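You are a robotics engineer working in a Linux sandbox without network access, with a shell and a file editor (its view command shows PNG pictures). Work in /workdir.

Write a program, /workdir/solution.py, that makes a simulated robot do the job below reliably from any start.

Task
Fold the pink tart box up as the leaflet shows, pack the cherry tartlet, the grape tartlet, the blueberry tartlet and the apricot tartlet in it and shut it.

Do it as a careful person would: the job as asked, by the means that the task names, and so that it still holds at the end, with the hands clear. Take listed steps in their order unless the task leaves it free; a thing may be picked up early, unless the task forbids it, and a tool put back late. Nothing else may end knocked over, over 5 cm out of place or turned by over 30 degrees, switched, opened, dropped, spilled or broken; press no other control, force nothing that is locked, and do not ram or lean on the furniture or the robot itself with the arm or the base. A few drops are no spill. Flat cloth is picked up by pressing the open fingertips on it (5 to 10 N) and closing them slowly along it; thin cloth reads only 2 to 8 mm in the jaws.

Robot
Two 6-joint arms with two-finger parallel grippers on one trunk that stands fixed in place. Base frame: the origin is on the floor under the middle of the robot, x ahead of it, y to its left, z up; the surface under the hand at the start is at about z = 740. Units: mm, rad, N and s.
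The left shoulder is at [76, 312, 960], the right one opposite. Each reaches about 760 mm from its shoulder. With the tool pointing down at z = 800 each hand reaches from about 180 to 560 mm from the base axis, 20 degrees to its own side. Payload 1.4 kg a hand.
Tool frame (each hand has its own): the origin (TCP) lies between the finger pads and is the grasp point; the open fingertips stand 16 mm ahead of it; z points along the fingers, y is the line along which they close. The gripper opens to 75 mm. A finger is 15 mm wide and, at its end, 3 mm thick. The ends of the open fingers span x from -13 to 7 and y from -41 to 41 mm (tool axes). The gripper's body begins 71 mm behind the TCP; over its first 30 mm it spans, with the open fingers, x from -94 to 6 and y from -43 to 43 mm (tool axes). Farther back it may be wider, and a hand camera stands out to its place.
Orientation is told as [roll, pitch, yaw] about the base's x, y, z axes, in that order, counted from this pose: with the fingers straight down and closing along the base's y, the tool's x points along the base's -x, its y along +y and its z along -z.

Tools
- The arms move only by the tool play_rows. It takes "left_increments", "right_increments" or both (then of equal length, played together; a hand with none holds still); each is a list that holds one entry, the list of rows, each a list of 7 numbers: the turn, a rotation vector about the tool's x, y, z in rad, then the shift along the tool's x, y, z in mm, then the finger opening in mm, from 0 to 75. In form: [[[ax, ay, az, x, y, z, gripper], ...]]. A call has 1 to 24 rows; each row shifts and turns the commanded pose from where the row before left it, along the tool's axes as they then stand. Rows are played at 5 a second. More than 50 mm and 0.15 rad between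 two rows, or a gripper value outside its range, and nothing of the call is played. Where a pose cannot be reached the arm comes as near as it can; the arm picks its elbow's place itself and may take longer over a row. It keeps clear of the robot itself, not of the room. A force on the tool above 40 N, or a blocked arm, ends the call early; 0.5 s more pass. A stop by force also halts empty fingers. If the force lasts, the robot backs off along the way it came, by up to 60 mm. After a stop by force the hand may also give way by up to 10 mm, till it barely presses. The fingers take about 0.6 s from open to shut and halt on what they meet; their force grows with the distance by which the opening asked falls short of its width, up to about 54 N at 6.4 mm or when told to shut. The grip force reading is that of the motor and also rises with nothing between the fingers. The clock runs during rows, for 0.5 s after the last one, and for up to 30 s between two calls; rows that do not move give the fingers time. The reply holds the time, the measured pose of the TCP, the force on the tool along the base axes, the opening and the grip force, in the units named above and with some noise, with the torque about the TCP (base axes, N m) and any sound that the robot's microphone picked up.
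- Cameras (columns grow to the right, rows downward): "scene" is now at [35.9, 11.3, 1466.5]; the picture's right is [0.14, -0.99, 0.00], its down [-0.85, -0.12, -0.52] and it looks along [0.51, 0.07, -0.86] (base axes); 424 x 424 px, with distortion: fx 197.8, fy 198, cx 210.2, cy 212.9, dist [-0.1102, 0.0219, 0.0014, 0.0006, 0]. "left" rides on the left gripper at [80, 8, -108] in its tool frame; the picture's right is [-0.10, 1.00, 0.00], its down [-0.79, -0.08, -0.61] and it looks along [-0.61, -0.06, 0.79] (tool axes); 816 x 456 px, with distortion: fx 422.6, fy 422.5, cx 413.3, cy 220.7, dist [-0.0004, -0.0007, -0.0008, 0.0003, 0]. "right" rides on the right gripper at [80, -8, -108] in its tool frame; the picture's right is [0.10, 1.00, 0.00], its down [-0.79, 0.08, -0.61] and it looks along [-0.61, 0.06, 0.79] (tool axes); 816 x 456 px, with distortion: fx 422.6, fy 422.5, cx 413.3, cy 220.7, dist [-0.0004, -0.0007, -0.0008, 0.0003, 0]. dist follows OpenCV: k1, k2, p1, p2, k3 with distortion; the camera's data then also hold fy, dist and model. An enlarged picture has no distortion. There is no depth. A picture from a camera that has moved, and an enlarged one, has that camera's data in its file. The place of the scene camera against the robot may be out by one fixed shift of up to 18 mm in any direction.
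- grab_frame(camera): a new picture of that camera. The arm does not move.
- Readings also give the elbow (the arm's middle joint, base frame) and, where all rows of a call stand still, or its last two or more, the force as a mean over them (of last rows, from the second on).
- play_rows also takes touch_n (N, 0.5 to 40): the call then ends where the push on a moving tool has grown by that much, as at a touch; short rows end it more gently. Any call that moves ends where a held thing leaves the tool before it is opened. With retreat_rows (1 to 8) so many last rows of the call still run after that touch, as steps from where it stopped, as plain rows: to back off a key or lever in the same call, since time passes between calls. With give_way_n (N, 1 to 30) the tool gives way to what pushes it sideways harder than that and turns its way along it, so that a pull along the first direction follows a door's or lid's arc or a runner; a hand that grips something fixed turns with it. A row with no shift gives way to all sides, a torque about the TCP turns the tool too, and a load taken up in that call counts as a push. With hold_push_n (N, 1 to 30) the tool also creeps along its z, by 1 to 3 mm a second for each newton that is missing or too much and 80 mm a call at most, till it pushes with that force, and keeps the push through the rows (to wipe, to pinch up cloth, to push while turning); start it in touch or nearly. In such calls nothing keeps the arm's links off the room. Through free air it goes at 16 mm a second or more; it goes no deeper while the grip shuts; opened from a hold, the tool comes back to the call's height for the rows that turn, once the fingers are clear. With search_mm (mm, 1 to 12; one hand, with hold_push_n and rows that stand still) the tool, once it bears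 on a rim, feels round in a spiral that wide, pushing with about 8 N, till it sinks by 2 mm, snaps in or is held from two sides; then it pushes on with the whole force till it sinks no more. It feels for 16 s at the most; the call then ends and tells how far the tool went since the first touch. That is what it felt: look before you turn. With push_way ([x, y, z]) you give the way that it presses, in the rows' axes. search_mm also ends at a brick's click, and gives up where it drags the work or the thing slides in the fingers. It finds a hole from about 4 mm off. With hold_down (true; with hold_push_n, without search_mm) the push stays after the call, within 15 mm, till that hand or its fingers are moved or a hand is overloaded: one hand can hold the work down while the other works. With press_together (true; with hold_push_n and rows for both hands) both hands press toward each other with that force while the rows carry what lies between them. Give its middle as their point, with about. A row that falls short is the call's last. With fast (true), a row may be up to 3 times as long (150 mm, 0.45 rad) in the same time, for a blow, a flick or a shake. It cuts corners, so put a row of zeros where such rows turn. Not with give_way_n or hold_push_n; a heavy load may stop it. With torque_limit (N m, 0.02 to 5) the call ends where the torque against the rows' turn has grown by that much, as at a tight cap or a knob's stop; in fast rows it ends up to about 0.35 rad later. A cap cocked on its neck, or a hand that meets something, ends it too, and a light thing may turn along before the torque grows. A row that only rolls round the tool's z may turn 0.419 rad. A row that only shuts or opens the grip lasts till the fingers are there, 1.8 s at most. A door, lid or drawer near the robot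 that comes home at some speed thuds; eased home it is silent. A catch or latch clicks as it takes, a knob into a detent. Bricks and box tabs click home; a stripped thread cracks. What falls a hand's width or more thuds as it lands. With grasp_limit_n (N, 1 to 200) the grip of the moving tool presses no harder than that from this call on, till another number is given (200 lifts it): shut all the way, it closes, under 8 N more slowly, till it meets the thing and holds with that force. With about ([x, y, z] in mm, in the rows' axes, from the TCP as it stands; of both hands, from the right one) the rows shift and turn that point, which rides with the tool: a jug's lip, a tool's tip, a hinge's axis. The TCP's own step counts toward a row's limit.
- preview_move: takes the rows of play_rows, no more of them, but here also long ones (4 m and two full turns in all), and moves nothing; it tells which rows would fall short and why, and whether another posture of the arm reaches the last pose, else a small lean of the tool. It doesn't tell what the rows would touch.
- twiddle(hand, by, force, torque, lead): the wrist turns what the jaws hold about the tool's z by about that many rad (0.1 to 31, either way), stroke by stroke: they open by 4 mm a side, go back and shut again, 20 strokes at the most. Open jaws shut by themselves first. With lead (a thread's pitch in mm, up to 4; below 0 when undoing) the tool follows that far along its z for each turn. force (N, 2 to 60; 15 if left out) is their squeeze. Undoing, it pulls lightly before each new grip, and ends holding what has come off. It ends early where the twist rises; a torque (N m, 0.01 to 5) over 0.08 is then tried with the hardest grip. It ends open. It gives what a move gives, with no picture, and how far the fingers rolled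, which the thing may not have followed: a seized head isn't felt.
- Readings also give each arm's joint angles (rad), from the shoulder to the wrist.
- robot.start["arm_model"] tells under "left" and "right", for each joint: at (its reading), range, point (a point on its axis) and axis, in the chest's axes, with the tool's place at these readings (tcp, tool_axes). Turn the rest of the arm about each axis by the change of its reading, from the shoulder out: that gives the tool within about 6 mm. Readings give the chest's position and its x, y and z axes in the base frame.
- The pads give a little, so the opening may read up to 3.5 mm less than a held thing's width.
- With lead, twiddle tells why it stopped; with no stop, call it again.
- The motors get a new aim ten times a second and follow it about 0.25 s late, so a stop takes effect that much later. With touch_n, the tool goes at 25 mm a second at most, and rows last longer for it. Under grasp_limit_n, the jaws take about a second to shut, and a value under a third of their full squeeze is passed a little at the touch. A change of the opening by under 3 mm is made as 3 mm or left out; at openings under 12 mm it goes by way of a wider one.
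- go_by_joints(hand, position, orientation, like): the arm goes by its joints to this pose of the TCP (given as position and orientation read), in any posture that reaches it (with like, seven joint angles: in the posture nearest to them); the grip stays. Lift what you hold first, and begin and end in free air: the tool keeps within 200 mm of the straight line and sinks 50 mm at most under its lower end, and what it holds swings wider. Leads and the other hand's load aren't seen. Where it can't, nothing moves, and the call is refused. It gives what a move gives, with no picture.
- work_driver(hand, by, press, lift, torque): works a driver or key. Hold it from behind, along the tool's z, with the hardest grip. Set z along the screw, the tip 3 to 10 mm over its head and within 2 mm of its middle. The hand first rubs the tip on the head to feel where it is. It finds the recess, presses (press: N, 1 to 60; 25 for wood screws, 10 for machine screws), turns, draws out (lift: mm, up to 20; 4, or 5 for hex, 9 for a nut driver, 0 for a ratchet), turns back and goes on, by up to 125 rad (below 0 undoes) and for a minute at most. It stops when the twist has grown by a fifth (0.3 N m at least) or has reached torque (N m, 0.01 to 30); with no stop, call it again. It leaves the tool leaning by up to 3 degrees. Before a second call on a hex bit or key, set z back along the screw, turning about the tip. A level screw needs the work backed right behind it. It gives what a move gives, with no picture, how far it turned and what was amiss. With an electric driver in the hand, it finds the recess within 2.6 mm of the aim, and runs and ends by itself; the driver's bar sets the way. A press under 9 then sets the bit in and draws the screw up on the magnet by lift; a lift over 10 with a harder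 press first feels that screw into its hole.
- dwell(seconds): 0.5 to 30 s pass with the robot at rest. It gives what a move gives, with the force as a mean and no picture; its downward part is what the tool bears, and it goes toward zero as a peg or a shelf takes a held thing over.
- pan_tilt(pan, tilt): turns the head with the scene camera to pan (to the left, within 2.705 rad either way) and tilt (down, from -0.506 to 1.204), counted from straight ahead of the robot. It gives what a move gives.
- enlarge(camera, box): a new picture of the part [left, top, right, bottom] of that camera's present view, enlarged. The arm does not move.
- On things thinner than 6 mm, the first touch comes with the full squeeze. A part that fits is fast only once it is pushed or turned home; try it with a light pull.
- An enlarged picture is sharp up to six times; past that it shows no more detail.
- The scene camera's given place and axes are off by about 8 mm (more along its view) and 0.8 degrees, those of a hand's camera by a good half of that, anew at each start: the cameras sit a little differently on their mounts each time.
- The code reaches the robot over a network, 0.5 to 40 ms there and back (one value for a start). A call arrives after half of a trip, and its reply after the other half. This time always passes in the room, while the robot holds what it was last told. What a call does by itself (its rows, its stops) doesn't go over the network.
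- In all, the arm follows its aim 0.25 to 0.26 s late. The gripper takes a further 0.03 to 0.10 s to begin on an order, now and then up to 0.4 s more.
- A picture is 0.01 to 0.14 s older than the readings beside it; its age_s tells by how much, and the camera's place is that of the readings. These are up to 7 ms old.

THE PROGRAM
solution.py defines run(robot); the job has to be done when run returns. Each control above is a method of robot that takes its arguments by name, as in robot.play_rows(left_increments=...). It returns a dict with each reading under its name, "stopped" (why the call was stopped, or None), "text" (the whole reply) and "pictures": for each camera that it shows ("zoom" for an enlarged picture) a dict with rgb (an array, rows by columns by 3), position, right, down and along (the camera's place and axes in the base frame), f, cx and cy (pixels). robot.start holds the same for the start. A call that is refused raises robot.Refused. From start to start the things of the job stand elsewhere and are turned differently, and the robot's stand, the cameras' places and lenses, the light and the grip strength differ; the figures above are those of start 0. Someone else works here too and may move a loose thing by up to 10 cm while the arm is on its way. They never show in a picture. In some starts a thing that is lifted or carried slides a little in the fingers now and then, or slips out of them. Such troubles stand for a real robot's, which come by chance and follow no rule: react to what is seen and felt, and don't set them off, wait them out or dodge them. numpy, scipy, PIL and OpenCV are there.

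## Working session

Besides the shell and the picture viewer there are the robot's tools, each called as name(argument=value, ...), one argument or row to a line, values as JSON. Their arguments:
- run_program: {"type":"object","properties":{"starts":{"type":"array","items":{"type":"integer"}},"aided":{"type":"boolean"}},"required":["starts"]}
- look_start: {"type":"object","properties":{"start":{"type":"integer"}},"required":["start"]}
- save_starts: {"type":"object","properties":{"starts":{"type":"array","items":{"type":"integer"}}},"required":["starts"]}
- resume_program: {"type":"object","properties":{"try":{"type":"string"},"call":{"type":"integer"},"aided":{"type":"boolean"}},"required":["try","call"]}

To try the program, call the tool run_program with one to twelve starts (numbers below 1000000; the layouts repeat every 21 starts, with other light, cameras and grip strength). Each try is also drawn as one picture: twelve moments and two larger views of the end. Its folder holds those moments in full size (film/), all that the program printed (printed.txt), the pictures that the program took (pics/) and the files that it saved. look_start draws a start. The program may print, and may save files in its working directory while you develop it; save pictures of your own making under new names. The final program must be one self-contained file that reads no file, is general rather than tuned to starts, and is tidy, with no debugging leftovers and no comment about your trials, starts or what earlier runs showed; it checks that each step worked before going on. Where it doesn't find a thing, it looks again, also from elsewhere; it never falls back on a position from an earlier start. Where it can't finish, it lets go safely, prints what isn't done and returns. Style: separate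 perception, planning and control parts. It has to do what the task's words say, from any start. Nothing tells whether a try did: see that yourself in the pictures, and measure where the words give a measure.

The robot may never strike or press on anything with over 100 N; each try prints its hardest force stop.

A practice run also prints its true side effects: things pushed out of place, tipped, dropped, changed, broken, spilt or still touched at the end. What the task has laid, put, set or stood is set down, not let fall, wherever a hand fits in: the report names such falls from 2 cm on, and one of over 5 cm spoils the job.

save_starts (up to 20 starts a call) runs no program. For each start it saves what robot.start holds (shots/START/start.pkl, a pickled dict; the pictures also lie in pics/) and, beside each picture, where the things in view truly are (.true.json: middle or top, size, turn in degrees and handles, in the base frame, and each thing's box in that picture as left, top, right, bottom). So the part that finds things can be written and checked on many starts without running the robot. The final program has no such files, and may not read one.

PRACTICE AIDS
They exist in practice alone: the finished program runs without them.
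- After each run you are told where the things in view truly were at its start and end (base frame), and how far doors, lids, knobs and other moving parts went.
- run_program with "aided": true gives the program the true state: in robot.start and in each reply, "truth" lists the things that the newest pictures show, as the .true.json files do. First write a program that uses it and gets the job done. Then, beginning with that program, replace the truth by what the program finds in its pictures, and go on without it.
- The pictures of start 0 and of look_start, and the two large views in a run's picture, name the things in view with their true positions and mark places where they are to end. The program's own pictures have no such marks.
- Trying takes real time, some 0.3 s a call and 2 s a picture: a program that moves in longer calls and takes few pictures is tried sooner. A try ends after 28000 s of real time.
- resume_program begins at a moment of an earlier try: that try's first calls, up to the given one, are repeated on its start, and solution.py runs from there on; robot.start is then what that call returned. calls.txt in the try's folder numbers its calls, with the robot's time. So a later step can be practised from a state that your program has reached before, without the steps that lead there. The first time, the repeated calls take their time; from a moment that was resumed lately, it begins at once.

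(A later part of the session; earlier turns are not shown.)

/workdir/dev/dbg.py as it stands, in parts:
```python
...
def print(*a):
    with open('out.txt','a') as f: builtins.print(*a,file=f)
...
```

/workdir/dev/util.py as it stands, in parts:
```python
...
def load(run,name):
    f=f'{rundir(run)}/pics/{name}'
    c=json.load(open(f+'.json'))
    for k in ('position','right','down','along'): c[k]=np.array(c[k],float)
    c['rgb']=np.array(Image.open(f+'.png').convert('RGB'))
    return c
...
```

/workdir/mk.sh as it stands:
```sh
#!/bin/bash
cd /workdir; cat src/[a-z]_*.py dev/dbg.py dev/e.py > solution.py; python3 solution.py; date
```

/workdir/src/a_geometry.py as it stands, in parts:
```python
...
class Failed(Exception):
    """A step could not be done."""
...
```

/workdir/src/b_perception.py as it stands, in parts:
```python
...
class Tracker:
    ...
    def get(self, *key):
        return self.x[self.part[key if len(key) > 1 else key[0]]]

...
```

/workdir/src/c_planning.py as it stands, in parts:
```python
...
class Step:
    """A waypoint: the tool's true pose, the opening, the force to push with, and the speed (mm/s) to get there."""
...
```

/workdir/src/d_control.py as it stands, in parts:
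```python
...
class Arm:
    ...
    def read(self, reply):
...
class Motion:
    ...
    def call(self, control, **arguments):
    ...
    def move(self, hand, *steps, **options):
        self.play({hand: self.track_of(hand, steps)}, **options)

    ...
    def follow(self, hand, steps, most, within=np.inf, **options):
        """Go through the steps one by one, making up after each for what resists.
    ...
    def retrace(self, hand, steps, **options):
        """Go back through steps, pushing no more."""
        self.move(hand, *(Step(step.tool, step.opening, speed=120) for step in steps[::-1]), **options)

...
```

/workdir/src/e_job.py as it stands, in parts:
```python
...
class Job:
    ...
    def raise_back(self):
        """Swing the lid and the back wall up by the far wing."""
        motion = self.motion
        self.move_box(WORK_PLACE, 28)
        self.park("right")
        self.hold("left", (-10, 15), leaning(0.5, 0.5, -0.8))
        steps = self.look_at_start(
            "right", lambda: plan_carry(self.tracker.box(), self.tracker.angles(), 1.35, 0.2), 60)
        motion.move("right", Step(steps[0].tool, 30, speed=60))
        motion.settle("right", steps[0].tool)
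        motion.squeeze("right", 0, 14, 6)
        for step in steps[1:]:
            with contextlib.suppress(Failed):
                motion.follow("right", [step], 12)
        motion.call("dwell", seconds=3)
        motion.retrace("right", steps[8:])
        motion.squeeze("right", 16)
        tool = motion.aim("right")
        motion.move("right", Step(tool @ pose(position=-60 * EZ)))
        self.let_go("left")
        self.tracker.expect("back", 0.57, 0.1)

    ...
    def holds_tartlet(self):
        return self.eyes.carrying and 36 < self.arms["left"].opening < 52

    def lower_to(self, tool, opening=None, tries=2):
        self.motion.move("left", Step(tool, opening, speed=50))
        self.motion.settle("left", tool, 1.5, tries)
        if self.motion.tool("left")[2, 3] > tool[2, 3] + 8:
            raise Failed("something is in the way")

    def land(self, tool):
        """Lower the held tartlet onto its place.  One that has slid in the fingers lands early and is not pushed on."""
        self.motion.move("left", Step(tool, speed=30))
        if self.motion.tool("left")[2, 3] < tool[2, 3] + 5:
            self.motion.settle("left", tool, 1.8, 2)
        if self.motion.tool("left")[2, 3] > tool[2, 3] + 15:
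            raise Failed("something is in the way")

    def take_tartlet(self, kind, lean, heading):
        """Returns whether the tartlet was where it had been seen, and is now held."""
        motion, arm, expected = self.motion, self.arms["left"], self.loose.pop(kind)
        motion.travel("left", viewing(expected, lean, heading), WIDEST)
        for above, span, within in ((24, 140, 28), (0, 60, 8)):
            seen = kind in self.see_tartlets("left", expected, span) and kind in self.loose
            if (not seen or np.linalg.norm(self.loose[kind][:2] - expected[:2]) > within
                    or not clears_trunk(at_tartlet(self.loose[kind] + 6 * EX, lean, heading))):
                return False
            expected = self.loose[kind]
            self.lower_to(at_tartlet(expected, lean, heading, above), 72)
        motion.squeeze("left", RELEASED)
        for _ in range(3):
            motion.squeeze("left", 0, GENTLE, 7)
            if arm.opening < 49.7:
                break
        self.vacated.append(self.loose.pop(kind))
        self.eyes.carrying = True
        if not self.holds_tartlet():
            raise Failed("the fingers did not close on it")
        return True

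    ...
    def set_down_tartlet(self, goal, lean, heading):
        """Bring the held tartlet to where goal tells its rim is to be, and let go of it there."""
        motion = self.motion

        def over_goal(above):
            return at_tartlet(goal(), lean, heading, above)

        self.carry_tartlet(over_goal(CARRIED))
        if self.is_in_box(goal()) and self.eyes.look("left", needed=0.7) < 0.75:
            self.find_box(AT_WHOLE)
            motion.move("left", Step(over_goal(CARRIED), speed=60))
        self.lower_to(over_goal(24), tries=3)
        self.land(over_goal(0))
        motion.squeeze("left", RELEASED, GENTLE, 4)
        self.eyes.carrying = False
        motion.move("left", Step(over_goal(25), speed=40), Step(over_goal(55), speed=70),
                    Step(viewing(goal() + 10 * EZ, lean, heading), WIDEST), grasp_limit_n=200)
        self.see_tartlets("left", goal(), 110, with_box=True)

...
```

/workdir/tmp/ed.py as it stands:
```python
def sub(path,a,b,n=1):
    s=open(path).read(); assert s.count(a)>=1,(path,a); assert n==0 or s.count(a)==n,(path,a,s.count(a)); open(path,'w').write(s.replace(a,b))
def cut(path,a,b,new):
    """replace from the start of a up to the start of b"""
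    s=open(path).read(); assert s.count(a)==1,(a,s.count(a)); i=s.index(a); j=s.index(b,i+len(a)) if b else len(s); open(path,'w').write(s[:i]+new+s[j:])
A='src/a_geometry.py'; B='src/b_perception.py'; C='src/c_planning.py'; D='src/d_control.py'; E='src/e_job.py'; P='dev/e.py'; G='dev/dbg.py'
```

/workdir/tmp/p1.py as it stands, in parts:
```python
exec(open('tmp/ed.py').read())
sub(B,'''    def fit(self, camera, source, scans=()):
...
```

```bash
cd /workdir && python3 - <<'EOF'
import pickle
L=pickle.load(open('runs/105_start202/log.pkl','rb'))
for i in range(686,696):
    n,k,r=L[i-1]
    print(i,n,len(k.get('left_increments',[[]])[0]),r.get('stopped'),r.get('left_position'),r.get('left_opening'),r.get('left_grip_force'),[l for l in r.get('text','').split('\n') if 'ound' in l][:1])
EOF
sed -n '/^class Motion/,$p' src/d_control.py
```

```text
686 play_rows 24 None [398.4, -151.3, 832.3] 47.3 1.5 []
687 play_rows 3 None [398.1, -170.6, 832.5] 47.3 1.2 []
688 dwell 0 None [397.9, -170.8, 832.5] 47.3 1.5 []
689 grab_frame 0 None None None None []
690 play_rows 4 stopped in row 4 (left hand): the held thing left the tool; the commanded pose is now the measured one [397.8, -171.9, 790.9] 31.9 0.1 []
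691 play_rows 1 None [401.1, -173.9, 798.1] 16.7 0.1 []
692 play_rows 1 None [397.2, -170.4, 792.7] 0.0 15.9 []
693 play_rows 4 None [400.3, -176.5, 780.1] 0.0 15.2 []
694 play_rows 4 None [401.9, -178.6, 783.2] 58.1 0.0 []
695 play_rows 7 None [377.2, -147.9, 828.4] 75.0 0.0 []
class Motion:
    """Moves both arms through true poses."""

    def __init__(self, robot):
        self.robot, self.clicks = robot, 0
        self.arms = {hand: Arm(robot.start, hand) for hand in HANDS}
        self.tracker = Tracker({hand: arm.chain for hand, arm in self.arms.items()})

    def call(self, control, **arguments):
        try:
            reply = getattr(self.robot, control)(**arguments)
        except self.robot.Refused as refusal:
            raise Failed(f"the robot refused a move ({refusal})") from None
        for hand, arm in self.arms.items():
            arm.read(reply)
            if reply.get("stopped"):
                arm.command = arm.motors.copy()
                arm.read(reply)
            arm.unsure |= any(key.startswith(hand) and FELL_SHORT in key for key in reply)
        self.clicks += str(reply.get("heard")).count("click")
        return reply

    def tool(self, hand):
        """Where the tool truly is."""
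        return self.tracker.links(hand, self.arms[hand].q)[0]

    def aim(self, hand):
        """Where the tool was last sent."""
        return self.tracker.links(hand, self.arms[hand].goal)[0]

    def posture(self, hand, tool, near=None):
        """Joint angles for a true pose, or None where the arm cannot get there."""
        chain = self.arms[hand].chain
        q, miss = self.tracker.solve(hand, tool, chain.guess(tool) if near is None else near)
        if near is None:
            q, miss = self.tracker.solve(hand, tool, (q + np.pi) % (2 * np.pi) - np.pi)
        return q if miss < 1 and chain.margin(q) > 0.04 else None

    def jump(self, hand, q):
        """Go to a posture by the robot's own planner, which also makes the commanded pose known."""
        arm = self.arms[hand]
        goal = arm.chain.forward(q)
        reply = self.call("go_by_joints", hand=hand, position=goal[:3, 3].tolist(), like=np.insert(q, 2, 0).tolist(),
                          orientation=Rotation.from_matrix(goal[:3, :3] @ POINTING_DOWN).as_euler("xyz").tolist())
        arm.command, arm.unsure = q.copy(), False
        arm.read(reply)
        arm.goal, arm.lead, arm.push, arm.trim = arm.q.copy(), arm.strain.copy(), np.zeros(6), np.zeros(6)

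    def regain(self, hand):
        """In free air: make the commanded pose known again, if the robot has changed it."""
        if self.arms[hand].unsure:
            self.jump(hand, self.arms[hand].goal)

    def end_of(self, hand, track):
        arm = self.arms[hand]
        return track[-1] if track else (arm.goal, arm.push, arm.grip)

    def track_of(self, hand, steps, after=()):
        """Posture, push and opening for each row of straight moves through the steps."""
        track = list(after)
        q, push, opening = self.end_of(hand, track)
        tool = self.tracker.links(hand, q)[0]
        for step in steps:
            lead = pose(position=step.point)
            way = max(np.linalg.norm(apply(step.tool, step.point) - apply(tool, step.point)),
                      180 * np.linalg.norm(turn_of(tool[:3, :3].T @ step.tool[:3, :3])))
            count = max(step.rows, int(np.ceil(way / (step.speed * ROW_TIME) - 0.2)))
            opening = opening if step.opening is None else step.opening
            for share in np.arange(1, count + 1) / count:
                q = self.posture(hand, blend(tool @ lead, step.tool @ lead, share) @ np.linalg.inv(lead), q)
                if q is None:
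                    raise Failed(f"the {hand} arm cannot reach {np.round(step.tool[:3, 3])}")
                track.append((q, push + share * (step.push - push), opening))
            tool, push = step.tool, step.push
        return track

    def swing_of(self, hand, q, opening=None, after=()):
        """The track of a move by the joints, easing off at its end."""
        chain, (first, _, grip) = self.arms[hand].chain, self.end_of(hand, after)
        way = np.linalg.norm(chain.forward(q)[:3, 3] - chain.forward(first)[:3, 3])
        count = int(max(way / 32, np.abs(q - first).max() / 0.11)) + 2
        shares = 1 - (1 - np.arange(1, count + 1) / count) ** 1.3
        opening = grip if opening is None else opening
        return [*after, *((first + share * (q - first), np.zeros(6), opening) for share in shares)]

    def rise_of(self, hand, q, heights):
        """Postures with the fingertips that far above their place at q; the hand turns where a joint runs out."""
        chain, first, postures = self.arms[hand].chain, self.tracker.links(hand, q)[0], []
        bounds = chain.low + RESERVE, chain.high - 0.08

        def misfit(joints, height):
            tool = self.tracker.links(hand, joints)[0]
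            return np.r_[(apply(tool, TIP) - apply(first, TIP) - height * EZ) * (1, 1, 4),
                         20 * turn_of(first[:3, :3].T @ tool[:3, :3])]

        for height in heights:
            q = least_squares(misfit, np.clip(q, *bounds), bounds=bounds, method="dogbox", xtol=1e-4, args=[height]).x
            postures.append(q)
        return postures

    def get_clear(self, hand, opening):
        """From wherever a move has ended: ease off, open, and rise."""
        arm, heights = self.arms[hand], (2, 4, 6, 12, 25, 40, 60, 80)
        postures = self.rise_of(hand, arm.q, heights)
        track = [(q, arm.push * max(0.0, 1 - height / 6), opening) for q, height in zip(postures, heights)]
        with contextlib.suppress(Failed):
            self.play({hand: track}, grasp_limit_n=200)
        with contextlib.suppress(Failed):
            self.jump(hand, postures[-1])

    def sink(self, hand, height):
        """Slowly take the fingertips straight down to a height."""
        arm, way = self.arms[hand], max(apply(self.tool(hand), TIP)[2] - height, 1)
        postures = self.rise_of(hand, arm.q, -np.linspace(0, way, int(way / 6) + 2))
        self.play({hand: [(q, np.zeros(6), arm.grip) for q in postures]})

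    def travel(self, hand, tool, opening=None, clear=75.0):
        """Go to a pose through free air, crossing with the fingertips at least that high over the table."""
        def rise(q):
            place = self.tracker.links(hand, q)[0]
            lacking = TABLE + clear - min(apply(place, TIP + s * EY * WIDEST / 2)[2] for s in (1, -1))
            return self.rise_of(hand, q, np.linspace(0, lacking, int(lacking / 18) + 2)[1:]) if lacking > 4 else []

        arm, goal = self.arms[hand], self.posture(hand, tool)
        if goal is None:
            raise Failed(f"the {hand} arm cannot reach {np.round(tool[:3, 3])}")
        self.regain(hand)
        descent = [goal, *rise(goal)][::-1]
        track = self.swing_of(hand, descent[0], opening, [(q, np.zeros(6), arm.grip) for q in rise(arm.goal)])
        self.play({hand: track + [(q, *track[-1][1:]) for q in descent[1:]]}, free=True)

    def play(self, tracks, free=False, trimmed=(), again=3, **options):
        """Play the hands' tracks together.

        free tells that they touch nothing; trimmed hands go on making up for their load.
        The robot stops when card slides out from between the jaws: then the rest is played, that many times.
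        """
        length = max(len(track) for track in tracks.values())
        rows = {hand: [] for hand in tracks}
        moved = {hand: np.zeros(6) for hand in tracks}
        commands, places = [], []
        for k in range(length):
            due = {}
            for hand, track in tracks.items():
                arm = self.arms[hand]
                q, push, opening = track[min(k, len(track) - 1)]
                if k < len(track):
                    moved[hand] = q - arm.goal
                if hand not in trimmed:
                    arm.trim = arm.trim * (1 - 1 / max(min(length, 3) - k, 1))
                command = arm.command_for(q, push, track[min(k + 1, len(track) - 1)][0])
                due[hand] = np.clip(command, arm.chain.low + 0.02, arm.chain.high - 0.02), opening
            pieces = max(self.arms[hand].pieces_to(due[hand][0]) for hand in due)
            for hand in due:
                rows[hand] += self.arms[hand].rows_to(*due[hand], pieces)
            commands += [{hand: due[hand][0] for hand in due}] * pieces
            places += [k] * pieces
        for first in range(0, len(commands), 24):
            increments = {f"{hand}_increments": [rows[hand][first:first + 24]] for hand in rows}
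            reply = self.call("play_rows", **increments, **options)
            why = reply["stopped"] or next((reply[key] for key in reply if FELL_SHORT in key), None)
            if why:
                number = re.search(r"row (\d+)", why)
                row = min(first + (int(number.group(1)) if number else 24), len(commands)) - 1
                for hand in rows:
                    self.arms[hand].halt(self.arms[hand].motors if reply["stopped"] else commands[row][hand])
                for hand in set(HANDS) - set(rows) if reply["stopped"] else ():
                    self.press_again(hand)
                if "left the tool" not in why or not again:
                    raise Failed(f"a move was cut short ({why})")
                rest = {hand: track[min(places[row], len(track) - 1):] for hand, track in tracks.items()}
                return self.play(rest, again=again - 1, **options)
        if free:
            for hand in tracks:
                self.arms[hand].learn_friction(moved[hand])

    def press_again(self, hand):
        """A stop takes the push from an idle arm too: give it back."""
        arm = self.arms[hand]
        track = [(arm.goal, share * arm.push, arm.grip) for share in (0.5, 1, 1)]
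        arm.halt(arm.motors)
        if track[-1][1].any():
            self.play({hand: track})

    def move(self, hand, *steps, **options):
        self.play({hand: self.track_of(hand, steps)}, **options)

    def squeeze(self, hand, opening, force=200, rows=3):
        """Work the jaws alone."""
        self.arms[hand].grip = opening
        increments = {f"{hand}_increments": [[[0.0] * 6 + [opening]] * rows]}
        if self.call("play_rows", **increments, grasp_limit_n=force)["stopped"]:
            for either in HANDS:
                self.press_again(either)

    def follow(self, hand, steps, most, within=np.inf, **options):
        """Go through the steps one by one, making up after each for what resists.

        Returns the steps that were reached, to within that distance, with no more than that much extra force.
        """
        arm = self.arms[hand]
        for count, step in enumerate(steps):
            for _ in range(5):
                before = arm.q
                self.move(hand, step, trimmed=[hand], **options)
                if np.linalg.norm(arm.correct(before)) > most:
                    return steps[:count]
                if np.linalg.norm(apply(self.tool(hand), step.point) - apply(step.tool, step.point)) < within:
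                    break
        return steps

    def follow_both(self, pairs, most, within):
        """Like follow, through pairs of steps for the left and the right hand; the extra force is kept to the most."""
        for pair in pairs:
            for _ in range(4):
                before = {hand: self.arms[hand].q for hand in HANDS}
                self.play({hand: self.track_of(hand, [step]) for hand, step in zip(HANDS, pair)}, trimmed=HANDS)
                for hand, arm in self.arms.items():
                    load = np.linalg.norm(arm.correct(before[hand]))
                    arm.trim *= most / max(load, most)
                if all(np.linalg.norm(apply(self.tool(hand), TIP) - apply(step.tool, TIP)) < within
                       for hand, step in zip(HANDS, pair)):
                    break

    def retrace(self, hand, steps, **options):
        """Go back through steps, pushing no more."""
        self.move(hand, *(Step(step.tool, step.opening, speed=120) for step in steps[::-1]), **options)

    def settle(self, hand, tool, within=1.2, tries=4):
        """In free air: bring the fingertips to within that distance of where the pose has them."""
        arm = self.arms[hand]
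        for attempt in range(tries + 1):
            miss = np.linalg.norm(apply(tool, TIP) - apply(self.tool(hand), TIP))
            goal = self.posture(hand, tool, arm.q)
            if miss < within or attempt == tries or goal is None:
                return miss
            error = goal - arm.q
            lever = np.abs(arm.chain.torques(arm.q, unit(apply(tool, TIP) - apply(self.tool(hand), TIP)))) * 1000
            going = np.abs(error) * np.maximum(lever, 100) > 0.4
            slack = np.where(error > 0, np.maximum(arm.ahead, arm.strain), np.minimum(arm.astern, arm.strain))
            arm.lead = np.where(going, slack, arm.strain)
            command = np.where(going, goal + slack + BACKLASH * np.sign(error), arm.command)
            arm.goal = goal
            self.call("play_rows", **{f"{hand}_increments": [arm.rows_to(command, arm.grip, arm.pieces_to(command))]})
```

```bash
cd /workdir && python3 - <<'EOF'
import pickle,glob
for d in sorted(glob.glob('runs/09[0-9]_*')+glob.glob('runs/10[25]_*')):
    try: L=pickle.load(open(d+'/log.pkl','rb'))
    except Exception: continue
    for i,(n,k,r) in enumerate(L,1):
        s=r.get('stopped') if isinstance(r,dict) else None
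        if s and 'left the tool' in s and 'left hand' in s and L[i-2][2].get('left_opening',45) and (L[i-2][2].get('left_opening') or 45)>30: print(d,i,len(k['left_increments'][0]),s[:22],r['left_position'],r['left_opening'])
EOF
```

```text
runs/090_start167 731 3 stopped in row 3 (left [335.0, 122.8, 814.5] 25.8
runs/092_start181 302 1 stopped in row 1 (left [375.8, -123.0, 777.1] 32.0
runs/092_start183 284 1 stopped in row 1 (left [390.1, -117.8, 775.1] 31.0
runs/092_start185 268 1 stopped in row 1 (left [389.7, -114.5, 765.0] 31.3
runs/092_start188 540 3 stopped in row 3 (left [428.5, 112.8, 807.7] 41.4
runs/102_start198 535 21 stopped in row 8 (left [418.4, 105.0, 809.7] 20.2
runs/102_start199 283 1 stopped in row 1 (left [397.6, -116.8, 789.9] 37.4
runs/105_start202 281 1 stopped in row 1 (left [394.6, -127.4, 781.2] 35.9
runs/105_start202 690 4 stopped in row 4 (left [397.8, -171.9, 790.9] 31.9
runs/105_start203 307 1 stopped in row 1 (left [404.3, -133.5, 782.1] 29.1
runs/105_start204 272 1 stopped in row 1 (left [394.5, -117.4, 773.1] 35.3
```

```bash
cd /workdir && cat > tmp/p2.py <<'EOF'
exec(open('tmp/ed.py').read())
sub(E,'''        for step in steps[1:]:
            with contextlib.suppress(Failed):
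                motion.follow("right", [step], 12)
        motion.call("dwell", seconds=3)
        motion.retrace("right", steps[8:])
''','''        within_reach = []
        for step in steps[1:]:
            with contextlib.suppress(Failed):
                motion.follow("right", [step], 12)
                within_reach.append(step)
        motion.call("dwell", seconds=3)
        motion.retrace("right", within_reach[7:])
''')
sub(E,'''        self.motion.move("left", Step(tool, opening, speed=50))
''','''        self.motion.move("left", Step(tool, opening, speed=50), again=0)
''')
sub(E,'''        self.motion.move("left", Step(tool, speed=30))
''','''        self.motion.move("left", Step(tool, speed=30), again=0)
''')
sub(E,'''        self.lower_to(over_goal(24), tries=3)
''','''        self.lower_to(over_goal(24), tries=3)
        self.check_hold()
''')
sub(E,'''        if not self.holds_tartlet():
            raise Failed("it slipped out of the fingers")
''','''        self.check_hold()
''')
sub(E,'''    def lower_to(self, tool, opening=None, tries=2):''','''    def check_hold(self):
        if not self.holds_tartlet():
            raise Failed("it slipped out of the fingers")

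    def lower_to(self, tool, opening=None, tries=2):''')
EOF
python3 tmp/p2.py && sed -n '/def plan_carry/,/^def /p' src/c_planning.py; grep -n "def dplay" -A3 dev/dbg.py | cut -c1-160; python3 - <<'EOF'
import pickle
L=pickle.load(open('/workdir/runs/105_start203/log.pkl','rb'))
for i in range(505,511):
    n,k,r=L[i-1]; print(i,n,r.get('stopped'),[ (x,r[x]) for x in r if 'short' in x],r.get('right_position'))
EOF
```

```text
def plan_carry(box, angles, back, lid):
    """Steps of a hand that holds the far wing by its corner, which turns in the jaws, and swings the lid up."""
    steps = []
    for share in np.linspace(0, 1, 15):
        state = {**angles, "back": angles["back"] + share * (back - angles["back"]),
                 "lid": angles["lid"] + share * (lid - angles["lid"])}
        wing = fold(box, state)["far wing"]
        lean = np.interp(state["back"] + state["lid"], (0.3, 1.6), (0, 0.45))
        rotation = box[:3, :3] @ leaning(lean, 0, np.pi / 2)
        steps.append(Step(pose(rotation, apply(wing, (77 + 28, -255, CARD / 2)) - rotation @ (TIP - 9 * EZ)), speed=70))
    return steps


def plan_lower(box, angles, creased):
70:    def dplay(tracks,free=False,**k):
71-        if dry: [R.r.low(T.links(h,q)[0],op,min(M.arms[h].chain.margin(q),q[2]-0.3)) for h in tracks for q,_,op in tracks[h]]
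72-        try: play(tracks,free,**k)
73-        finally:
505 play_rows None [] [465.0, -326.4, 905.5]
506 play_rows None [] [466.2, -310.6, 910.0]
507 play_rows None [] [467.5, -291.5, 913.6]
508 play_rows None [] [469.1, -274.6, 915.3]
509 dwell None [] [469.1, -274.4, 915.3]
510 play_rows None [] [465.0, -277.7, 996.6]
```

```bash
cd /workdir && ./mk.sh && timeout 550 python3 dev/dry.py 5 2>&1 | tail -3 | cut -c1-120; awk 'length>120' src/*.py; cp -r src bak/src_106; cat fin.sh; ./fin.sh; python3 -m pyflakes solution.py 2>&1 | head; wc solution.py; sed -n 1,40p solution.py
```

```text
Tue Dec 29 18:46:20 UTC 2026
5 ok 678 s; lowest over y>0/35: carry_out/attempt/raise_sides/hold/travel 32/54 carry_out/attempt/raise_sides/hold 26/58
 margins carry_out/attempt/pack_all/move_box 0.13 carry_out/attempt/pack_all/move_box/leave_side 0.13 
 trunk carry_out/attempt/pack_all/move_box/grip_side/travel 122 carry_out/attempt/pack_all/move_box/travel 162 carry_out
#!/bin/bash
cd /workdir; cat src/[a-z]_*.py > solution.py; python3 solution.py; date
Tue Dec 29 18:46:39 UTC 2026
python3.13: No module named pyflakes
  2494  14598 125886 solution.py
"""Fold the pink tart box, pack the four tartlets in it and shut it.

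Geometry describes the box and the arms.  Perception fits them, and the tartlets, to the pictures.
Planning turns that into waypoints, and Control takes the soft arms through them.  The job
runs the leaflet's steps in their order, and checks each one with the head's camera.

Units are mm, rad, N and s.  Box axes: x across the box (away from the robot), y towards its
front wall, z up from the table.  Panels are described as they lie in the flat blank.
"""
import contextlib
import itertools
import re

import cv2
import numpy as np
from scipy.ndimage import map_coordinates
from scipy.optimize import least_squares
from scipy.spatial.transform import Rotation

# ======================================================================================
# Geometry
# ======================================================================================

TABLE = 740.0
EX, EY, EZ = np.eye(3)
HANDS = ("left", "right")
POINTING_DOWN = np.diag([-1.0, 1.0, -1.0])


class Failed(Exception):
    """A step could not be done."""


def vec(*values):
    return np.array(values, float)


def unit(v):
    v = np.asarray(v, float)
    return v / np.maximum(np.linalg.norm(v, axis=-1, keepdims=True), 1e-12)
```

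run_program(
  starts=[213,214,215,216,217,218,219,220,221,222,223,224],
  aided=false,
)

```text
start 213: the program ran to its end; ended at 1122 s after 710 calls; force stops 0; side effects: none; picture: runs/106_start213/film.png
truly, at the start (base frame, mm): pink tart box middle [410.0, -191.0, 742.0], turned 180.0 degrees; cherry tartlet middle [357.0, 312.0, 762.0], turned -152.0 degrees; pink tart box inside top [410.0, -193.0, 743.0], turned 180.0 degrees; grape tartlet middle [281.0, 271.0, 762.0], turned -129.0 degrees; blueberry tartlet middle [405.0, 224.0, 762.0], turned -106.0 degrees; apricot tartlet middle [329.0, 183.0, 762.0], turned -83.0 degrees; pastry board middle [343.0, 248.0, 746.0], turned -152.0 degrees; pink tart box right front ear middle [304.0, -79.0, 741.0], turned to 0.0 degrees (shut 90.0, open 0.0); pink tart box right side middle [304.0, -191.0, 742.0], turned to -0.0 degrees (shut 90.0, open 0.0); pink tart box front wall middle [410.0, -80.0, 741.0], turned to 0.0 degrees (shut 90.0, open 0.0); pink tart box wall top middle [410.0, -52.0, 741.0], turned to -0.0 degrees (shut 90.0, open 0.0); pink tart box inner wall middle [410.0, -25.0, 741.0], turned to -0.0 degrees (shut 90.0, open 0.0); pink tart box right back ear middle [304.0, -302.0, 742.0], turned to -0.0 degrees (shut 90.0, open 0.0); pink tart box left front ear middle [516.0, -79.0, 741.0], turned to 0.0 degrees (shut 90.0, open 0.0); pink tart box back wall middle [410.0, -303.0, 742.0], turned to -0.0 degrees (shut 90.0, open 0.0); pink tart box left side middle [516.0, -192.0, 742.0], turned to -0.0 degrees (shut 90.0, open 0.0)
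truly, at the end (base frame, mm): pink tart box middle [377.0, -134.0, 741.0], turned 179.0 degrees; pink tart box right back ear middle [321.0, -216.0, 766.0], turned to 89.5 degrees (shut 90.0, open 0.0); pastry board middle [343.0, 247.0, 746.0], turned -151.0 degrees; pink tart box back wall middle [375.0, -221.0, 766.0], turned to 87.9 degrees (shut 90.0, open 0.0); pink tart box right lid wing middle [300.0, -136.0, 768.0], turned to 90.9 degrees (shut 90.0, open 0.0); pink tart box right side middle [296.0, -132.0, 766.0], turned to 90.0 degrees (shut 90.0, open 0.0); pink tart box lid middle [377.0, -140.0, 787.0], turned to 94.4 degrees (shut 90.0, open 0.0); pink tart box left lid wing middle [454.0, -140.0, 768.0], turned to 89.8 degrees (shut 90.0, open 0.0); pink tart box left side middle [459.0, -135.0, 766.0], turned to 89.6 degrees (shut 90.0, open 0.0); pink tart box right front ear middle [327.0, -49.0, 766.0], turned to 89.6 degrees (shut 90.0, open 0.0); pink tart box wall top middle [379.0, -50.0, 791.0], turned to 89.5 degrees (shut 90.0, open 0.0); pink tart box lid flap middle [379.0, -58.0, 764.0], turned to 85.4 degrees (shut 90.0, open 0.0); pink tart box inner wall middle [379.0, -54.0, 766.0], turned to 89.7 degrees (shut 90.0, open 0.0); pink tart box front wall middle [379.0, -47.0, 766.0], turned to 89.4 degrees (shut 90.0, open 0.0)
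truly, parts that move: pink tart box right front ear turns from 90 (shut) to 0 (open) degrees: 0 at the start, -76.5 to 152.4 on the way, 89.6 at the end; pink tart box right side turns from 90 (shut) to 0 (open) degrees: -0 at the start, -0 to 160.2 on the way, 90 at the end; pink tart box front wall turns from 90 (shut) to 0 (open) degrees: 0 at the start, 0 to 90.7 on the way, 89.4 at the end; pink tart box wall top turns from 90 (shut) to 0 (open) degrees: -0 at the start, -0.2 to 97.6 on the way, 89.5 at the end; pink tart box inner wall turns from 90 (shut) to 0 (open) degrees: -0 at the start, -0 to 110.6 on the way, 89.7 at the end; pink tart box right back ear turns from 90 (shut) to 0 (open) degrees: -0 at the start, -76.4 to 152.2 on the way, 89.5 at the end; pink tart box left front ear turns from 90 (shut) to 0 (open) degrees: 0 at the start, -27.9 to 155.4 on the way, 89.6 at the end; pink tart box back wall turns from 90 (shut) to 0 (open) degrees: -0 at the start, -1.2 to 90.5 on the way, 87.9 at the end
The box is folded, packed and shut.

start 214: the program ran to its end; ended at 1184 s after 742 calls; force stops 0; side effects: none; picture: runs/106_start214/film.png
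truly, at the start (base frame, mm): pink tart box middle [410.0, -241.0, 742.0], turned 180.0 degrees; cherry tartlet middle [407.0, 191.0, 762.0], turned 151.0 degrees; pink tart box inside top [410.0, -243.0, 743.0], turned 180.0 degrees; grape tartlet middle [332.0, 232.0, 762.0], turned 174.0 degrees; blueberry tartlet middle [359.0, 103.0, 762.0], turned -163.0 degrees; apricot tartlet middle [284.0, 145.0, 762.0], turned -140.0 degrees; pink tart box right front ear middle [304.0, -129.0, 741.0], turned to 0.0 degrees (shut 90.0, open 0.0); pink tart box wall top middle [410.0, -102.0, 741.0], turned to -0.0 degrees (shut 90.0, open 0.0); pink tart box front wall middle [410.0, -130.0, 741.0], turned to 0.0 degrees (shut 90.0, open 0.0); pink tart box inner wall middle [410.0, -75.0, 741.0], turned to -0.0 degrees (shut 90.0, open 0.0); pastry board middle [345.0, 168.0, 746.0], turned 151.0 degrees; pink tart box right side middle [304.0, -241.0, 742.0], turned to -0.0 degrees (shut 90.0, open 0.0); pink tart box left front ear middle [516.0, -129.0, 741.0], turned to 0.0 degrees (shut 90.0, open 0.0); pink tart box right back ear middle [304.0, -352.0, 742.0], turned to -0.0 degrees (shut 90.0, open 0.0); pink tart box left side middle [516.0, -242.0, 742.0], turned to -0.0 degrees (shut 90.0, open 0.0); pink tart box back wall middle [410.0, -353.0, 742.0], turned to -0.0 degrees (shut 90.0, open 0.0)
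truly, at the end (base frame, mm): pink tart box middle [384.0, -133.0, 741.0], turned 180.0 degrees; pink tart box inside top [384.0, -134.0, 743.0], turned 180.0 degrees; pink tart box right back ear middle [330.0, -216.0, 766.0], turned to 89.4 degrees (shut 90.0, open 0.0); pink tart box back wall middle [384.0, -220.0, 766.0], turned to 87.6 degrees (shut 90.0, open 0.0); pastry board middle [347.0, 167.0, 746.0], turned 151.0 degrees; pink tart box right lid wing middle [308.0, -137.0, 768.0], turned to 93.0 degrees (shut 90.0, open 0.0); pink tart box right side middle [302.0, -133.0, 766.0], turned to 90.2 degrees (shut 90.0, open 0.0); pink tart box lid middle [384.0, -140.0, 787.0], turned to 94.7 degrees (shut 90.0, open 0.0); pink tart box left lid wing middle [461.0, -137.0, 768.0], turned to 90.0 degrees (shut 90.0, open 0.0); pink tart box left side middle [465.0, -133.0, 766.0], turned to 90.0 degrees (shut 90.0, open 0.0); pink tart box right front ear middle [332.0, -49.0, 766.0], turned to 89.6 degrees (shut 90.0, open 0.0); pink tart box wall top middle [384.0, -49.0, 790.0], turned to 90.8 degrees (shut 90.0, open 0.0); pink tart box lid flap middle [384.0, -58.0, 764.0], turned to 85.0 degrees (shut 90.0, open 0.0); pink tart box inner wall middle [384.0, -53.0, 766.0], turned to 88.4 degrees (shut 90.0, open 0.0)
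truly, parts that move: pink tart box right front ear turns from 90 (shut) to 0 (open) degrees: 0 at the start, -77 to 155.2 on the way, 89.6 at the end; pink tart box wall top turns from 90 (shut) to 0 (open) degrees: -0 at the start, -0.2 to 98.3 on the way, 90.8 at the end; pink tart box front wall turns from 90 (shut) to 0 (open) degrees: 0 at the start, 0 to 91.1 on the way, 89.4 at the end; pink tart box inner wall turns from 90 (shut) to 0 (open) degrees: -0 at the start, -0 to 110.7 on the way, 88.4 at the end; pink tart box right side turns from 90 (shut) to 0 (open) degrees: -0 at the start, -0 to 160.5 on the way, 90.2 at the end; pink tart box left front ear turns from 90 (shut) to 0 (open) degrees: 0 at the start, -26.2 to 152 on the way, 89.6 at the end; pink tart box right back ear turns from 90 (shut) to 0 (open) degrees: -0 at the start, -77 to 151.4 on the way, 89.4 at the end; pink tart box left side turns from 90 (shut) to 0 (open) degrees: -0 at the start, -0 to 145.7 on the way, 90 at the end
The box is folded, packed and shut.

start 215: the program ran to its end; ended at 1095 s after 680 calls; force stops 0; side effects: none; picture: runs/106_start215/film.png
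truly, at the start (base frame, mm): pink tart box middle [460.0, -291.0, 742.0], turned 180.0 degrees; cherry tartlet middle [388.0, 201.0, 762.0], turned -144.0 degrees; pink tart box inside top [460.0, -293.0, 743.0], turned 180.0 degrees; grape tartlet middle [318.0, 150.0, 762.0], turned -121.0 degrees; blueberry tartlet middle [446.0, 119.0, 762.0], turned -98.0 degrees; apricot tartlet middle [376.0, 69.0, 762.0], turned -75.0 degrees; pink tart box right front ear middle [354.0, -179.0, 741.0], turned to 0.0 degrees (shut 90.0, open 0.0); pink tart box inner wall middle [460.0, -125.0, 741.0], turned to -0.0 degrees (shut 90.0, open 0.0); pink tart box wall top middle [460.0, -152.0, 741.0], turned to -0.0 degrees (shut 90.0, open 0.0); pink tart box right side middle [354.0, -291.0, 742.0], turned to -0.0 degrees (shut 90.0, open 0.0); pink tart box front wall middle [460.0, -180.0, 741.0], turned to 0.0 degrees (shut 90.0, open 0.0); pink tart box left front ear middle [566.0, -179.0, 741.0], turned to 0.0 degrees (shut 90.0, open 0.0); pink tart box right back ear middle [354.0, -402.0, 742.0], turned to -0.0 degrees (shut 90.0, open 0.0); pastry board middle [382.0, 135.0, 746.0], turned -144.0 degrees; pink tart box left side middle [566.0, -292.0, 742.0], turned to -0.0 degrees (shut 90.0, open 0.0); pink tart box back wall middle [460.0, -403.0, 742.0], turned to -0.0 degrees (shut 90.0, open 0.0)
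truly, at the end (base frame, mm): pink tart box middle [379.0, -129.0, 741.0], turned 179.0 degrees; pink tart box right back ear middle [323.0, -211.0, 766.0], turned to 89.4 degrees (shut 90.0, open 0.0); pink tart box back wall middle [377.0, -216.0, 766.0], turned to 87.6 degrees (shut 90.0, open 0.0); pink tart box right lid wing middle [303.0, -132.0, 768.0], turned to 95.2 degrees (shut 90.0, open 0.0); pink tart box right side middle [297.0, -128.0, 766.0], turned to 90.0 degrees (shut 90.0, open 0.0); pink tart box lid middle [378.0, -136.0, 787.0], turned to 94.7 degrees (shut 90.0, open 0.0); pastry board middle [382.0, 135.0, 746.0], turned -144.0 degrees; pink tart box left lid wing middle [455.0, -134.0, 768.0], turned to 90.1 degrees (shut 90.0, open 0.0); pink tart box left side middle [460.0, -130.0, 766.0], turned to 89.6 degrees (shut 90.0, open 0.0); pink tart box wall top middle [380.0, -45.0, 790.0], turned to 90.6 degrees (shut 90.0, open 0.0); pink tart box lid flap middle [379.0, -54.0, 764.0], turned to 85.0 degrees (shut 90.0, open 0.0); pink tart box inner wall middle [380.0, -49.0, 766.0], turned to 88.5 degrees (shut 90.0, open 0.0)
truly, parts that move: pink tart box right front ear turns from 90 (shut) to 0 (open) degrees: 0 at the start, -78.9 to 149.2 on the way, 89.6 at the end; pink tart box inner wall turns from 90 (shut) to 0 (open) degrees: -0 at the start, -0 to 111.2 on the way, 88.5 at the end; pink tart box wall top turns from 90 (shut) to 0 (open) degrees: -0 at the start, -0.2 to 98.3 on the way, 90.6 at the end; pink tart box right side turns from 90 (shut) to 0 (open) degrees: -0 at the start, -0 to 161.2 on the way, 90 at the end; pink tart box front wall turns from 90 (shut) to 0 (open) degrees: 0 at the start, 0 to 90.9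 on the way, 89.4 at the end; pink tart box left front ear turns from 90 (shut) to 0 (open) degrees: 0 at the start, -23.6 to 154.7 on the way, 89.6 at the end; pink tart box right back ear turns from 90 (shut) to 0 (open) degrees: -0 at the start, -78.9 to 150.4 on the way, 89.4 at the end; pink tart box left side turns from 90 (shut) to 0 (open) degrees: -0 at the start, -0 to 144.8 on the way, 89.6 at the end
The box is folded, packed and shut.

start 216: the program ran to its end; ended at 1071 s after 676 calls; force stops 0; side effects: none; picture: runs/106_start216/film.png
truly, at the start (base frame, mm): pink tart box middle [410.0, -92.0, 742.0], turned -180.0 degrees; cherry tartlet middle [359.0, 411.0, 762.0], turned -124.0 degrees; pink tart box inside top [410.0, -94.0, 743.0], turned -180.0 degrees; grape tartlet middle [311.0, 340.0, 762.0], turned -101.0 degrees; blueberry tartlet middle [442.0, 356.0, 762.0], turned -78.0 degrees; apricot tartlet middle [394.0, 284.0, 762.0], turned -55.0 degrees; pastry board middle [377.0, 348.0, 746.0], turned -124.0 degrees; pink tart box right front ear middle [304.0, 20.0, 741.0], turned to 0.0 degrees (shut 90.0, open 0.0); pink tart box right side middle [304.0, -92.0, 742.0], turned to -0.0 degrees (shut 90.0, open 0.0); pink tart box front wall middle [410.0, 19.0, 741.0], turned to 0.0 degrees (shut 90.0, open 0.0); pink tart box wall top middle [410.0, 47.0, 741.0], turned to -0.0 degrees (shut 90.0, open 0.0); pink tart box inner wall middle [409.0, 74.0, 741.0], turned to -0.0 degrees (shut 90.0, open 0.0); pink tart box right back ear middle [304.0, -203.0, 742.0], turned to -0.0 degrees (shut 90.0, open 0.0); pink tart box left front ear middle [516.0, 20.0, 741.0], turned to 0.0 degrees (shut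 90.0, open 0.0); pink tart box back wall middle [410.0, -204.0, 742.0], turned to -0.0 degrees (shut 90.0, open 0.0); pink tart box left side middle [516.0, -92.0, 742.0], turned to -0.0 degrees (shut 90.0, open 0.0)
truly, at the end (base frame, mm): pink tart box middle [368.0, -126.0, 741.0], turned -179.0 degrees; pastry board middle [377.0, 348.0, 746.0], turned -124.0 degrees; pink tart box right back ear middle [315.0, -210.0, 766.0], turned to 89.5 degrees (shut 90.0, open 0.0); pink tart box back wall middle [369.0, -213.0, 766.0], turned to 88.2 degrees (shut 90.0, open 0.0); pink tart box right lid wing middle [292.0, -131.0, 768.0], turned to 94.9 degrees (shut 90.0, open 0.0); pink tart box right side middle [286.0, -127.0, 766.0], turned to 89.6 degrees (shut 90.0, open 0.0); pink tart box lid middle [368.0, -133.0, 787.0], turned to 94.1 degrees (shut 90.0, open 0.0); pink tart box left lid wing middle [444.0, -129.0, 768.0], turned to 91.3 degrees (shut 90.0, open 0.0); pink tart box left side middle [449.0, -125.0, 766.0], turned to 89.8 degrees (shut 90.0, open 0.0); pink tart box right front ear middle [314.0, -44.0, 766.0], turned to 89.6 degrees (shut 90.0, open 0.0); pink tart box wall top middle [366.0, -42.0, 790.0], turned to 93.0 degrees (shut 90.0, open 0.0); pink tart box lid flap middle [366.0, -51.0, 764.0], turned to 85.7 degrees (shut 90.0, open 0.0); pink tart box inner wall middle [366.0, -46.0, 766.0], turned to 86.2 degrees (shut 90.0, open 0.0)
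truly, parts that move: pink tart box right front ear turns from 90 (shut) to 0 (open) degrees: 0 at the start, -78 to 158 on the way, 89.6 at the end; pink tart box right side turns from 90 (shut) to 0 (open) degrees: -0 at the start, -0 to 160.9 on the way, 89.6 at the end; pink tart box front wall turns from 90 (shut) to 0 (open) degrees: 0 at the start, -0.7 to 91.2 on the way, 89.4 at the end; pink tart box wall top turns from 90 (shut) to 0 (open) degrees: -0 at the start, -0.2 to 97 on the way, 93 at the end; pink tart box inner wall turns from 90 (shut) to 0 (open) degrees: -0 at the start, -0 to 110.8 on the way, 86.2 at the end; pink tart box right back ear turns from 90 (shut) to 0 (open) degrees: -0 at the start, -78 to 152 on the way, 89.5 at the end; pink tart box left front ear turns from 90 (shut) to 0 (open) degrees: 0 at the start, -20.7 to 149.5 on the way, 89.6 at the end; pink tart box back wall turns from 90 (shut) to 0 (open) degrees: -0 at the start, -1 to 90.5 on the way, 88.2 at the end
The box is folded, packed and shut.

start 217: the program ran to its end; ended at 1150 s after 723 calls; force stops 0; side effects: none; picture: runs/106_start217/film.png
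truly, at the start (base frame, mm): pink tart box middle [360.0, -191.0, 742.0], turned 180.0 degrees; cherry tartlet middle [369.0, 180.0, 762.0], turned 80.0 degrees; pink tart box inside top [360.0, -193.0, 743.0], turned 180.0 degrees; grape tartlet middle [383.0, 265.0, 762.0], turned 103.0 degrees; blueberry tartlet middle [270.0, 197.0, 762.0], turned 126.0 degrees; apricot tartlet middle [285.0, 282.0, 762.0], turned 149.0 degrees; pastry board middle [327.0, 231.0, 746.0], turned 80.0 degrees; pink tart box right front ear middle [254.0, -79.0, 741.0], turned to 0.0 degrees (shut 90.0, open 0.0); pink tart box wall top middle [360.0, -52.0, 741.0], turned to -0.0 degrees (shut 90.0, open 0.0); pink tart box front wall middle [360.0, -80.0, 741.0], turned to 0.0 degrees (shut 90.0, open 0.0); pink tart box inner wall middle [360.0, -25.0, 741.0], turned to -0.0 degrees (shut 90.0, open 0.0); pink tart box right side middle [254.0, -191.0, 742.0], turned to -0.0 degrees (shut 90.0, open 0.0); pink tart box left front ear middle [466.0, -79.0, 741.0], turned to 0.0 degrees (shut 90.0, open 0.0); pink tart box right back ear middle [254.0, -302.0, 742.0], turned to -0.0 degrees (shut 90.0, open 0.0); pink tart box left side middle [466.0, -191.0, 742.0], turned to -0.0 degrees (shut 90.0, open 0.0); pink tart box back wall middle [360.0, -303.0, 742.0], turned to -0.0 degrees (shut 90.0, open 0.0)
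truly, at the end (base frame, mm): pink tart box middle [367.0, -129.0, 741.0], turned 180.0 degrees; pink tart box inside top [367.0, -131.0, 743.0], turned 180.0 degrees; pink tart box right back ear middle [312.0, -212.0, 766.0], turned to 89.4 degrees (shut 90.0, open 0.0); pastry board middle [327.0, 231.0, 746.0], turned 80.0 degrees; pink tart box back wall middle [366.0, -217.0, 766.0], turned to 87.6 degrees (shut 90.0, open 0.0); pink tart box right lid wing middle [291.0, -133.0, 768.0], turned to 94.5 degrees (shut 90.0, open 0.0); pink tart box right side middle [285.0, -128.0, 766.0], turned to 89.8 degrees (shut 90.0, open 0.0); pink tart box lid middle [367.0, -136.0, 787.0], turned to 94.7 degrees (shut 90.0, open 0.0); pink tart box left lid wing middle [444.0, -134.0, 768.0], turned to 90.8 degrees (shut 90.0, open 0.0); pink tart box left side middle [449.0, -130.0, 766.0], turned to 89.6 degrees (shut 90.0, open 0.0); pink tart box right front ear middle [315.0, -45.0, 766.0], turned to 89.6 degrees (shut 90.0, open 0.0); pink tart box wall top middle [368.0, -46.0, 791.0], turned to 89.9 degrees (shut 90.0, open 0.0); pink tart box lid flap middle [368.0, -54.0, 764.0], turned to 85.0 degrees (shut 90.0, open 0.0); pink tart box inner wall middle [368.0, -49.0, 766.0], turned to 89.3 degrees (shut 90.0, open 0.0); pink tart box front wall middle [368.0, -42.0, 766.0], turned to 89.4 degrees (shut 90.0, open 0.0)
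truly, parts that move: pink tart box right front ear turns from 90 (shut) to 0 (open) degrees: 0 at the start, -78 to 154.7 on the way, 89.6 at the end; pink tart box wall top turns from 90 (shut) to 0 (open) degrees: -0 at the start, -0.2 to 98.3 on the way, 89.9 at the end; pink tart box front wall turns from 90 (shut) to 0 (open) degrees: 0 at the start, 0 to 90.9 on the way, 89.4 at the end; pink tart box inner wall turns from 90 (shut) to 0 (open) degrees: -0 at the start, -0 to 107.8 on the way, 89.3 at the end; pink tart box right side turns from 90 (shut) to 0 (open) degrees: -0 at the start, -0 to 160.7 on the way, 89.8 at the end; pink tart box left front ear turns from 90 (shut) to 0 (open) degrees: 0 at the start, -27.9 to 151.3 on the way, 89.6 at the end; pink tart box right back ear turns from 90 (shut) to 0 (open) degrees: -0 at the start, -78 to 152.2 on the way, 89.4 at the end; pink tart box left side turns from 90 (shut) to 0 (open) degrees: -0 at the start, -0 to 146.7 on the way, 89.6 at the end
The box is folded, packed and shut.

start 218: the program ran to its end; ended at 1058 s after 667 calls; force stops 0; side effects: none; picture: runs/106_start218/film.png
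truly, at the start (base frame, mm): pink tart box middle [460.0, -191.0, 742.0], turned 180.0 degrees; cherry tartlet middle [449.0, 229.0, 762.0], turned 144.0 degrees; pink tart box inside top [460.0, -193.0, 743.0], turned 180.0 degrees; grape tartlet middle [380.0, 280.0, 762.0], turned 167.0 degrees; blueberry tartlet middle [390.0, 149.0, 762.0], turned -170.0 degrees; apricot tartlet middle [321.0, 200.0, 762.0], turned -147.0 degrees; pastry board middle [385.0, 215.0, 746.0], turned 144.0 degrees; pink tart box right front ear middle [354.0, -79.0, 741.0], turned to 0.0 degrees (shut 90.0, open 0.0); pink tart box right side middle [354.0, -191.0, 742.0], turned to -0.0 degrees (shut 90.0, open 0.0); pink tart box front wall middle [460.0, -80.0, 741.0], turned to 0.0 degrees (shut 90.0, open 0.0); pink tart box wall top middle [460.0, -52.0, 741.0], turned to -0.0 degrees (shut 90.0, open 0.0); pink tart box inner wall middle [460.0, -25.0, 741.0], turned to -0.0 degrees (shut 90.0, open 0.0); pink tart box right back ear middle [354.0, -302.0, 742.0], turned to -0.0 degrees (shut 90.0, open 0.0); pink tart box back wall middle [460.0, -303.0, 742.0], turned to -0.0 degrees (shut 90.0, open 0.0); pink tart box left front ear middle [566.0, -79.0, 741.0], turned to 0.0 degrees (shut 90.0, open 0.0); pink tart box left side middle [566.0, -192.0, 742.0], turned to -0.0 degrees (shut 90.0, open 0.0)
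truly, at the end (base frame, mm): pink tart box middle [385.0, -141.0, 741.0], turned 178.0 degrees; pink tart box right back ear middle [327.0, -222.0, 766.0], turned to 89.5 degrees (shut 90.0, open 0.0); pink tart box back wall middle [381.0, -228.0, 766.0], turned to 87.6 degrees (shut 90.0, open 0.0); pastry board middle [385.0, 215.0, 746.0], turned 144.0 degrees; pink tart box right lid wing middle [309.0, -142.0, 768.0], turned to 95.0 degrees (shut 90.0, open 0.0); pink tart box right side middle [303.0, -137.0, 766.0], turned to 90.3 degrees (shut 90.0, open 0.0); pink tart box lid middle [384.0, -148.0, 787.0], turned to 94.7 degrees (shut 90.0, open 0.0); pink tart box left lid wing middle [461.0, -148.0, 768.0], turned to 90.6 degrees (shut 90.0, open 0.0); pink tart box left side middle [466.0, -144.0, 766.0], turned to 89.6 degrees (shut 90.0, open 0.0); pink tart box right front ear middle [336.0, -55.0, 766.0], turned to 89.6 degrees (shut 90.0, open 0.0); pink tart box wall top middle [388.0, -57.0, 791.0], turned to 90.3 degrees (shut 90.0, open 0.0); pink tart box lid flap middle [388.0, -65.0, 764.0], turned to 85.0 degrees (shut 90.0, open 0.0); pink tart box inner wall middle [388.0, -61.0, 766.0], turned to 88.9 degrees (shut 90.0, open 0.0)
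truly, parts that move: pink tart box right front ear turns from 90 (shut) to 0 (open) degrees: 0 at the start, -77.2 to 151.1 on the way, 89.6 at the end; pink tart box right side turns from 90 (shut) to 0 (open) degrees: -0 at the start, -0 to 160.5 on the way, 90.3 at the end; pink tart box front wall turns from 90 (shut) to 0 (open) degrees: 0 at the start, 0 to 91.2 on the way, 89.4 at the end; pink tart box wall top turns from 90 (shut) to 0 (open) degrees: -0 at the start, -0.2 to 98 on the way, 90.3 at the end; pink tart box inner wall turns from 90 (shut) to 0 (open) degrees: -0 at the start, -0 to 110.6 on the way, 88.9 at the end; pink tart box right back ear turns from 90 (shut) to 0 (open) degrees: -0 at the start, -77.2 to 152 on the way, 89.5 at the end; pink tart box back wall turns from 90 (shut) to 0 (open) degrees: -0 at the start, -1.2 to 90.5 on the way, 87.6 at the end; pink tart box left front ear turns from 90 (shut) to 0 (open) degrees: 0 at the start, -19.1 to 148 on the way, 89.6 at the end
Carrying the apricot tartlet: something is in the way.
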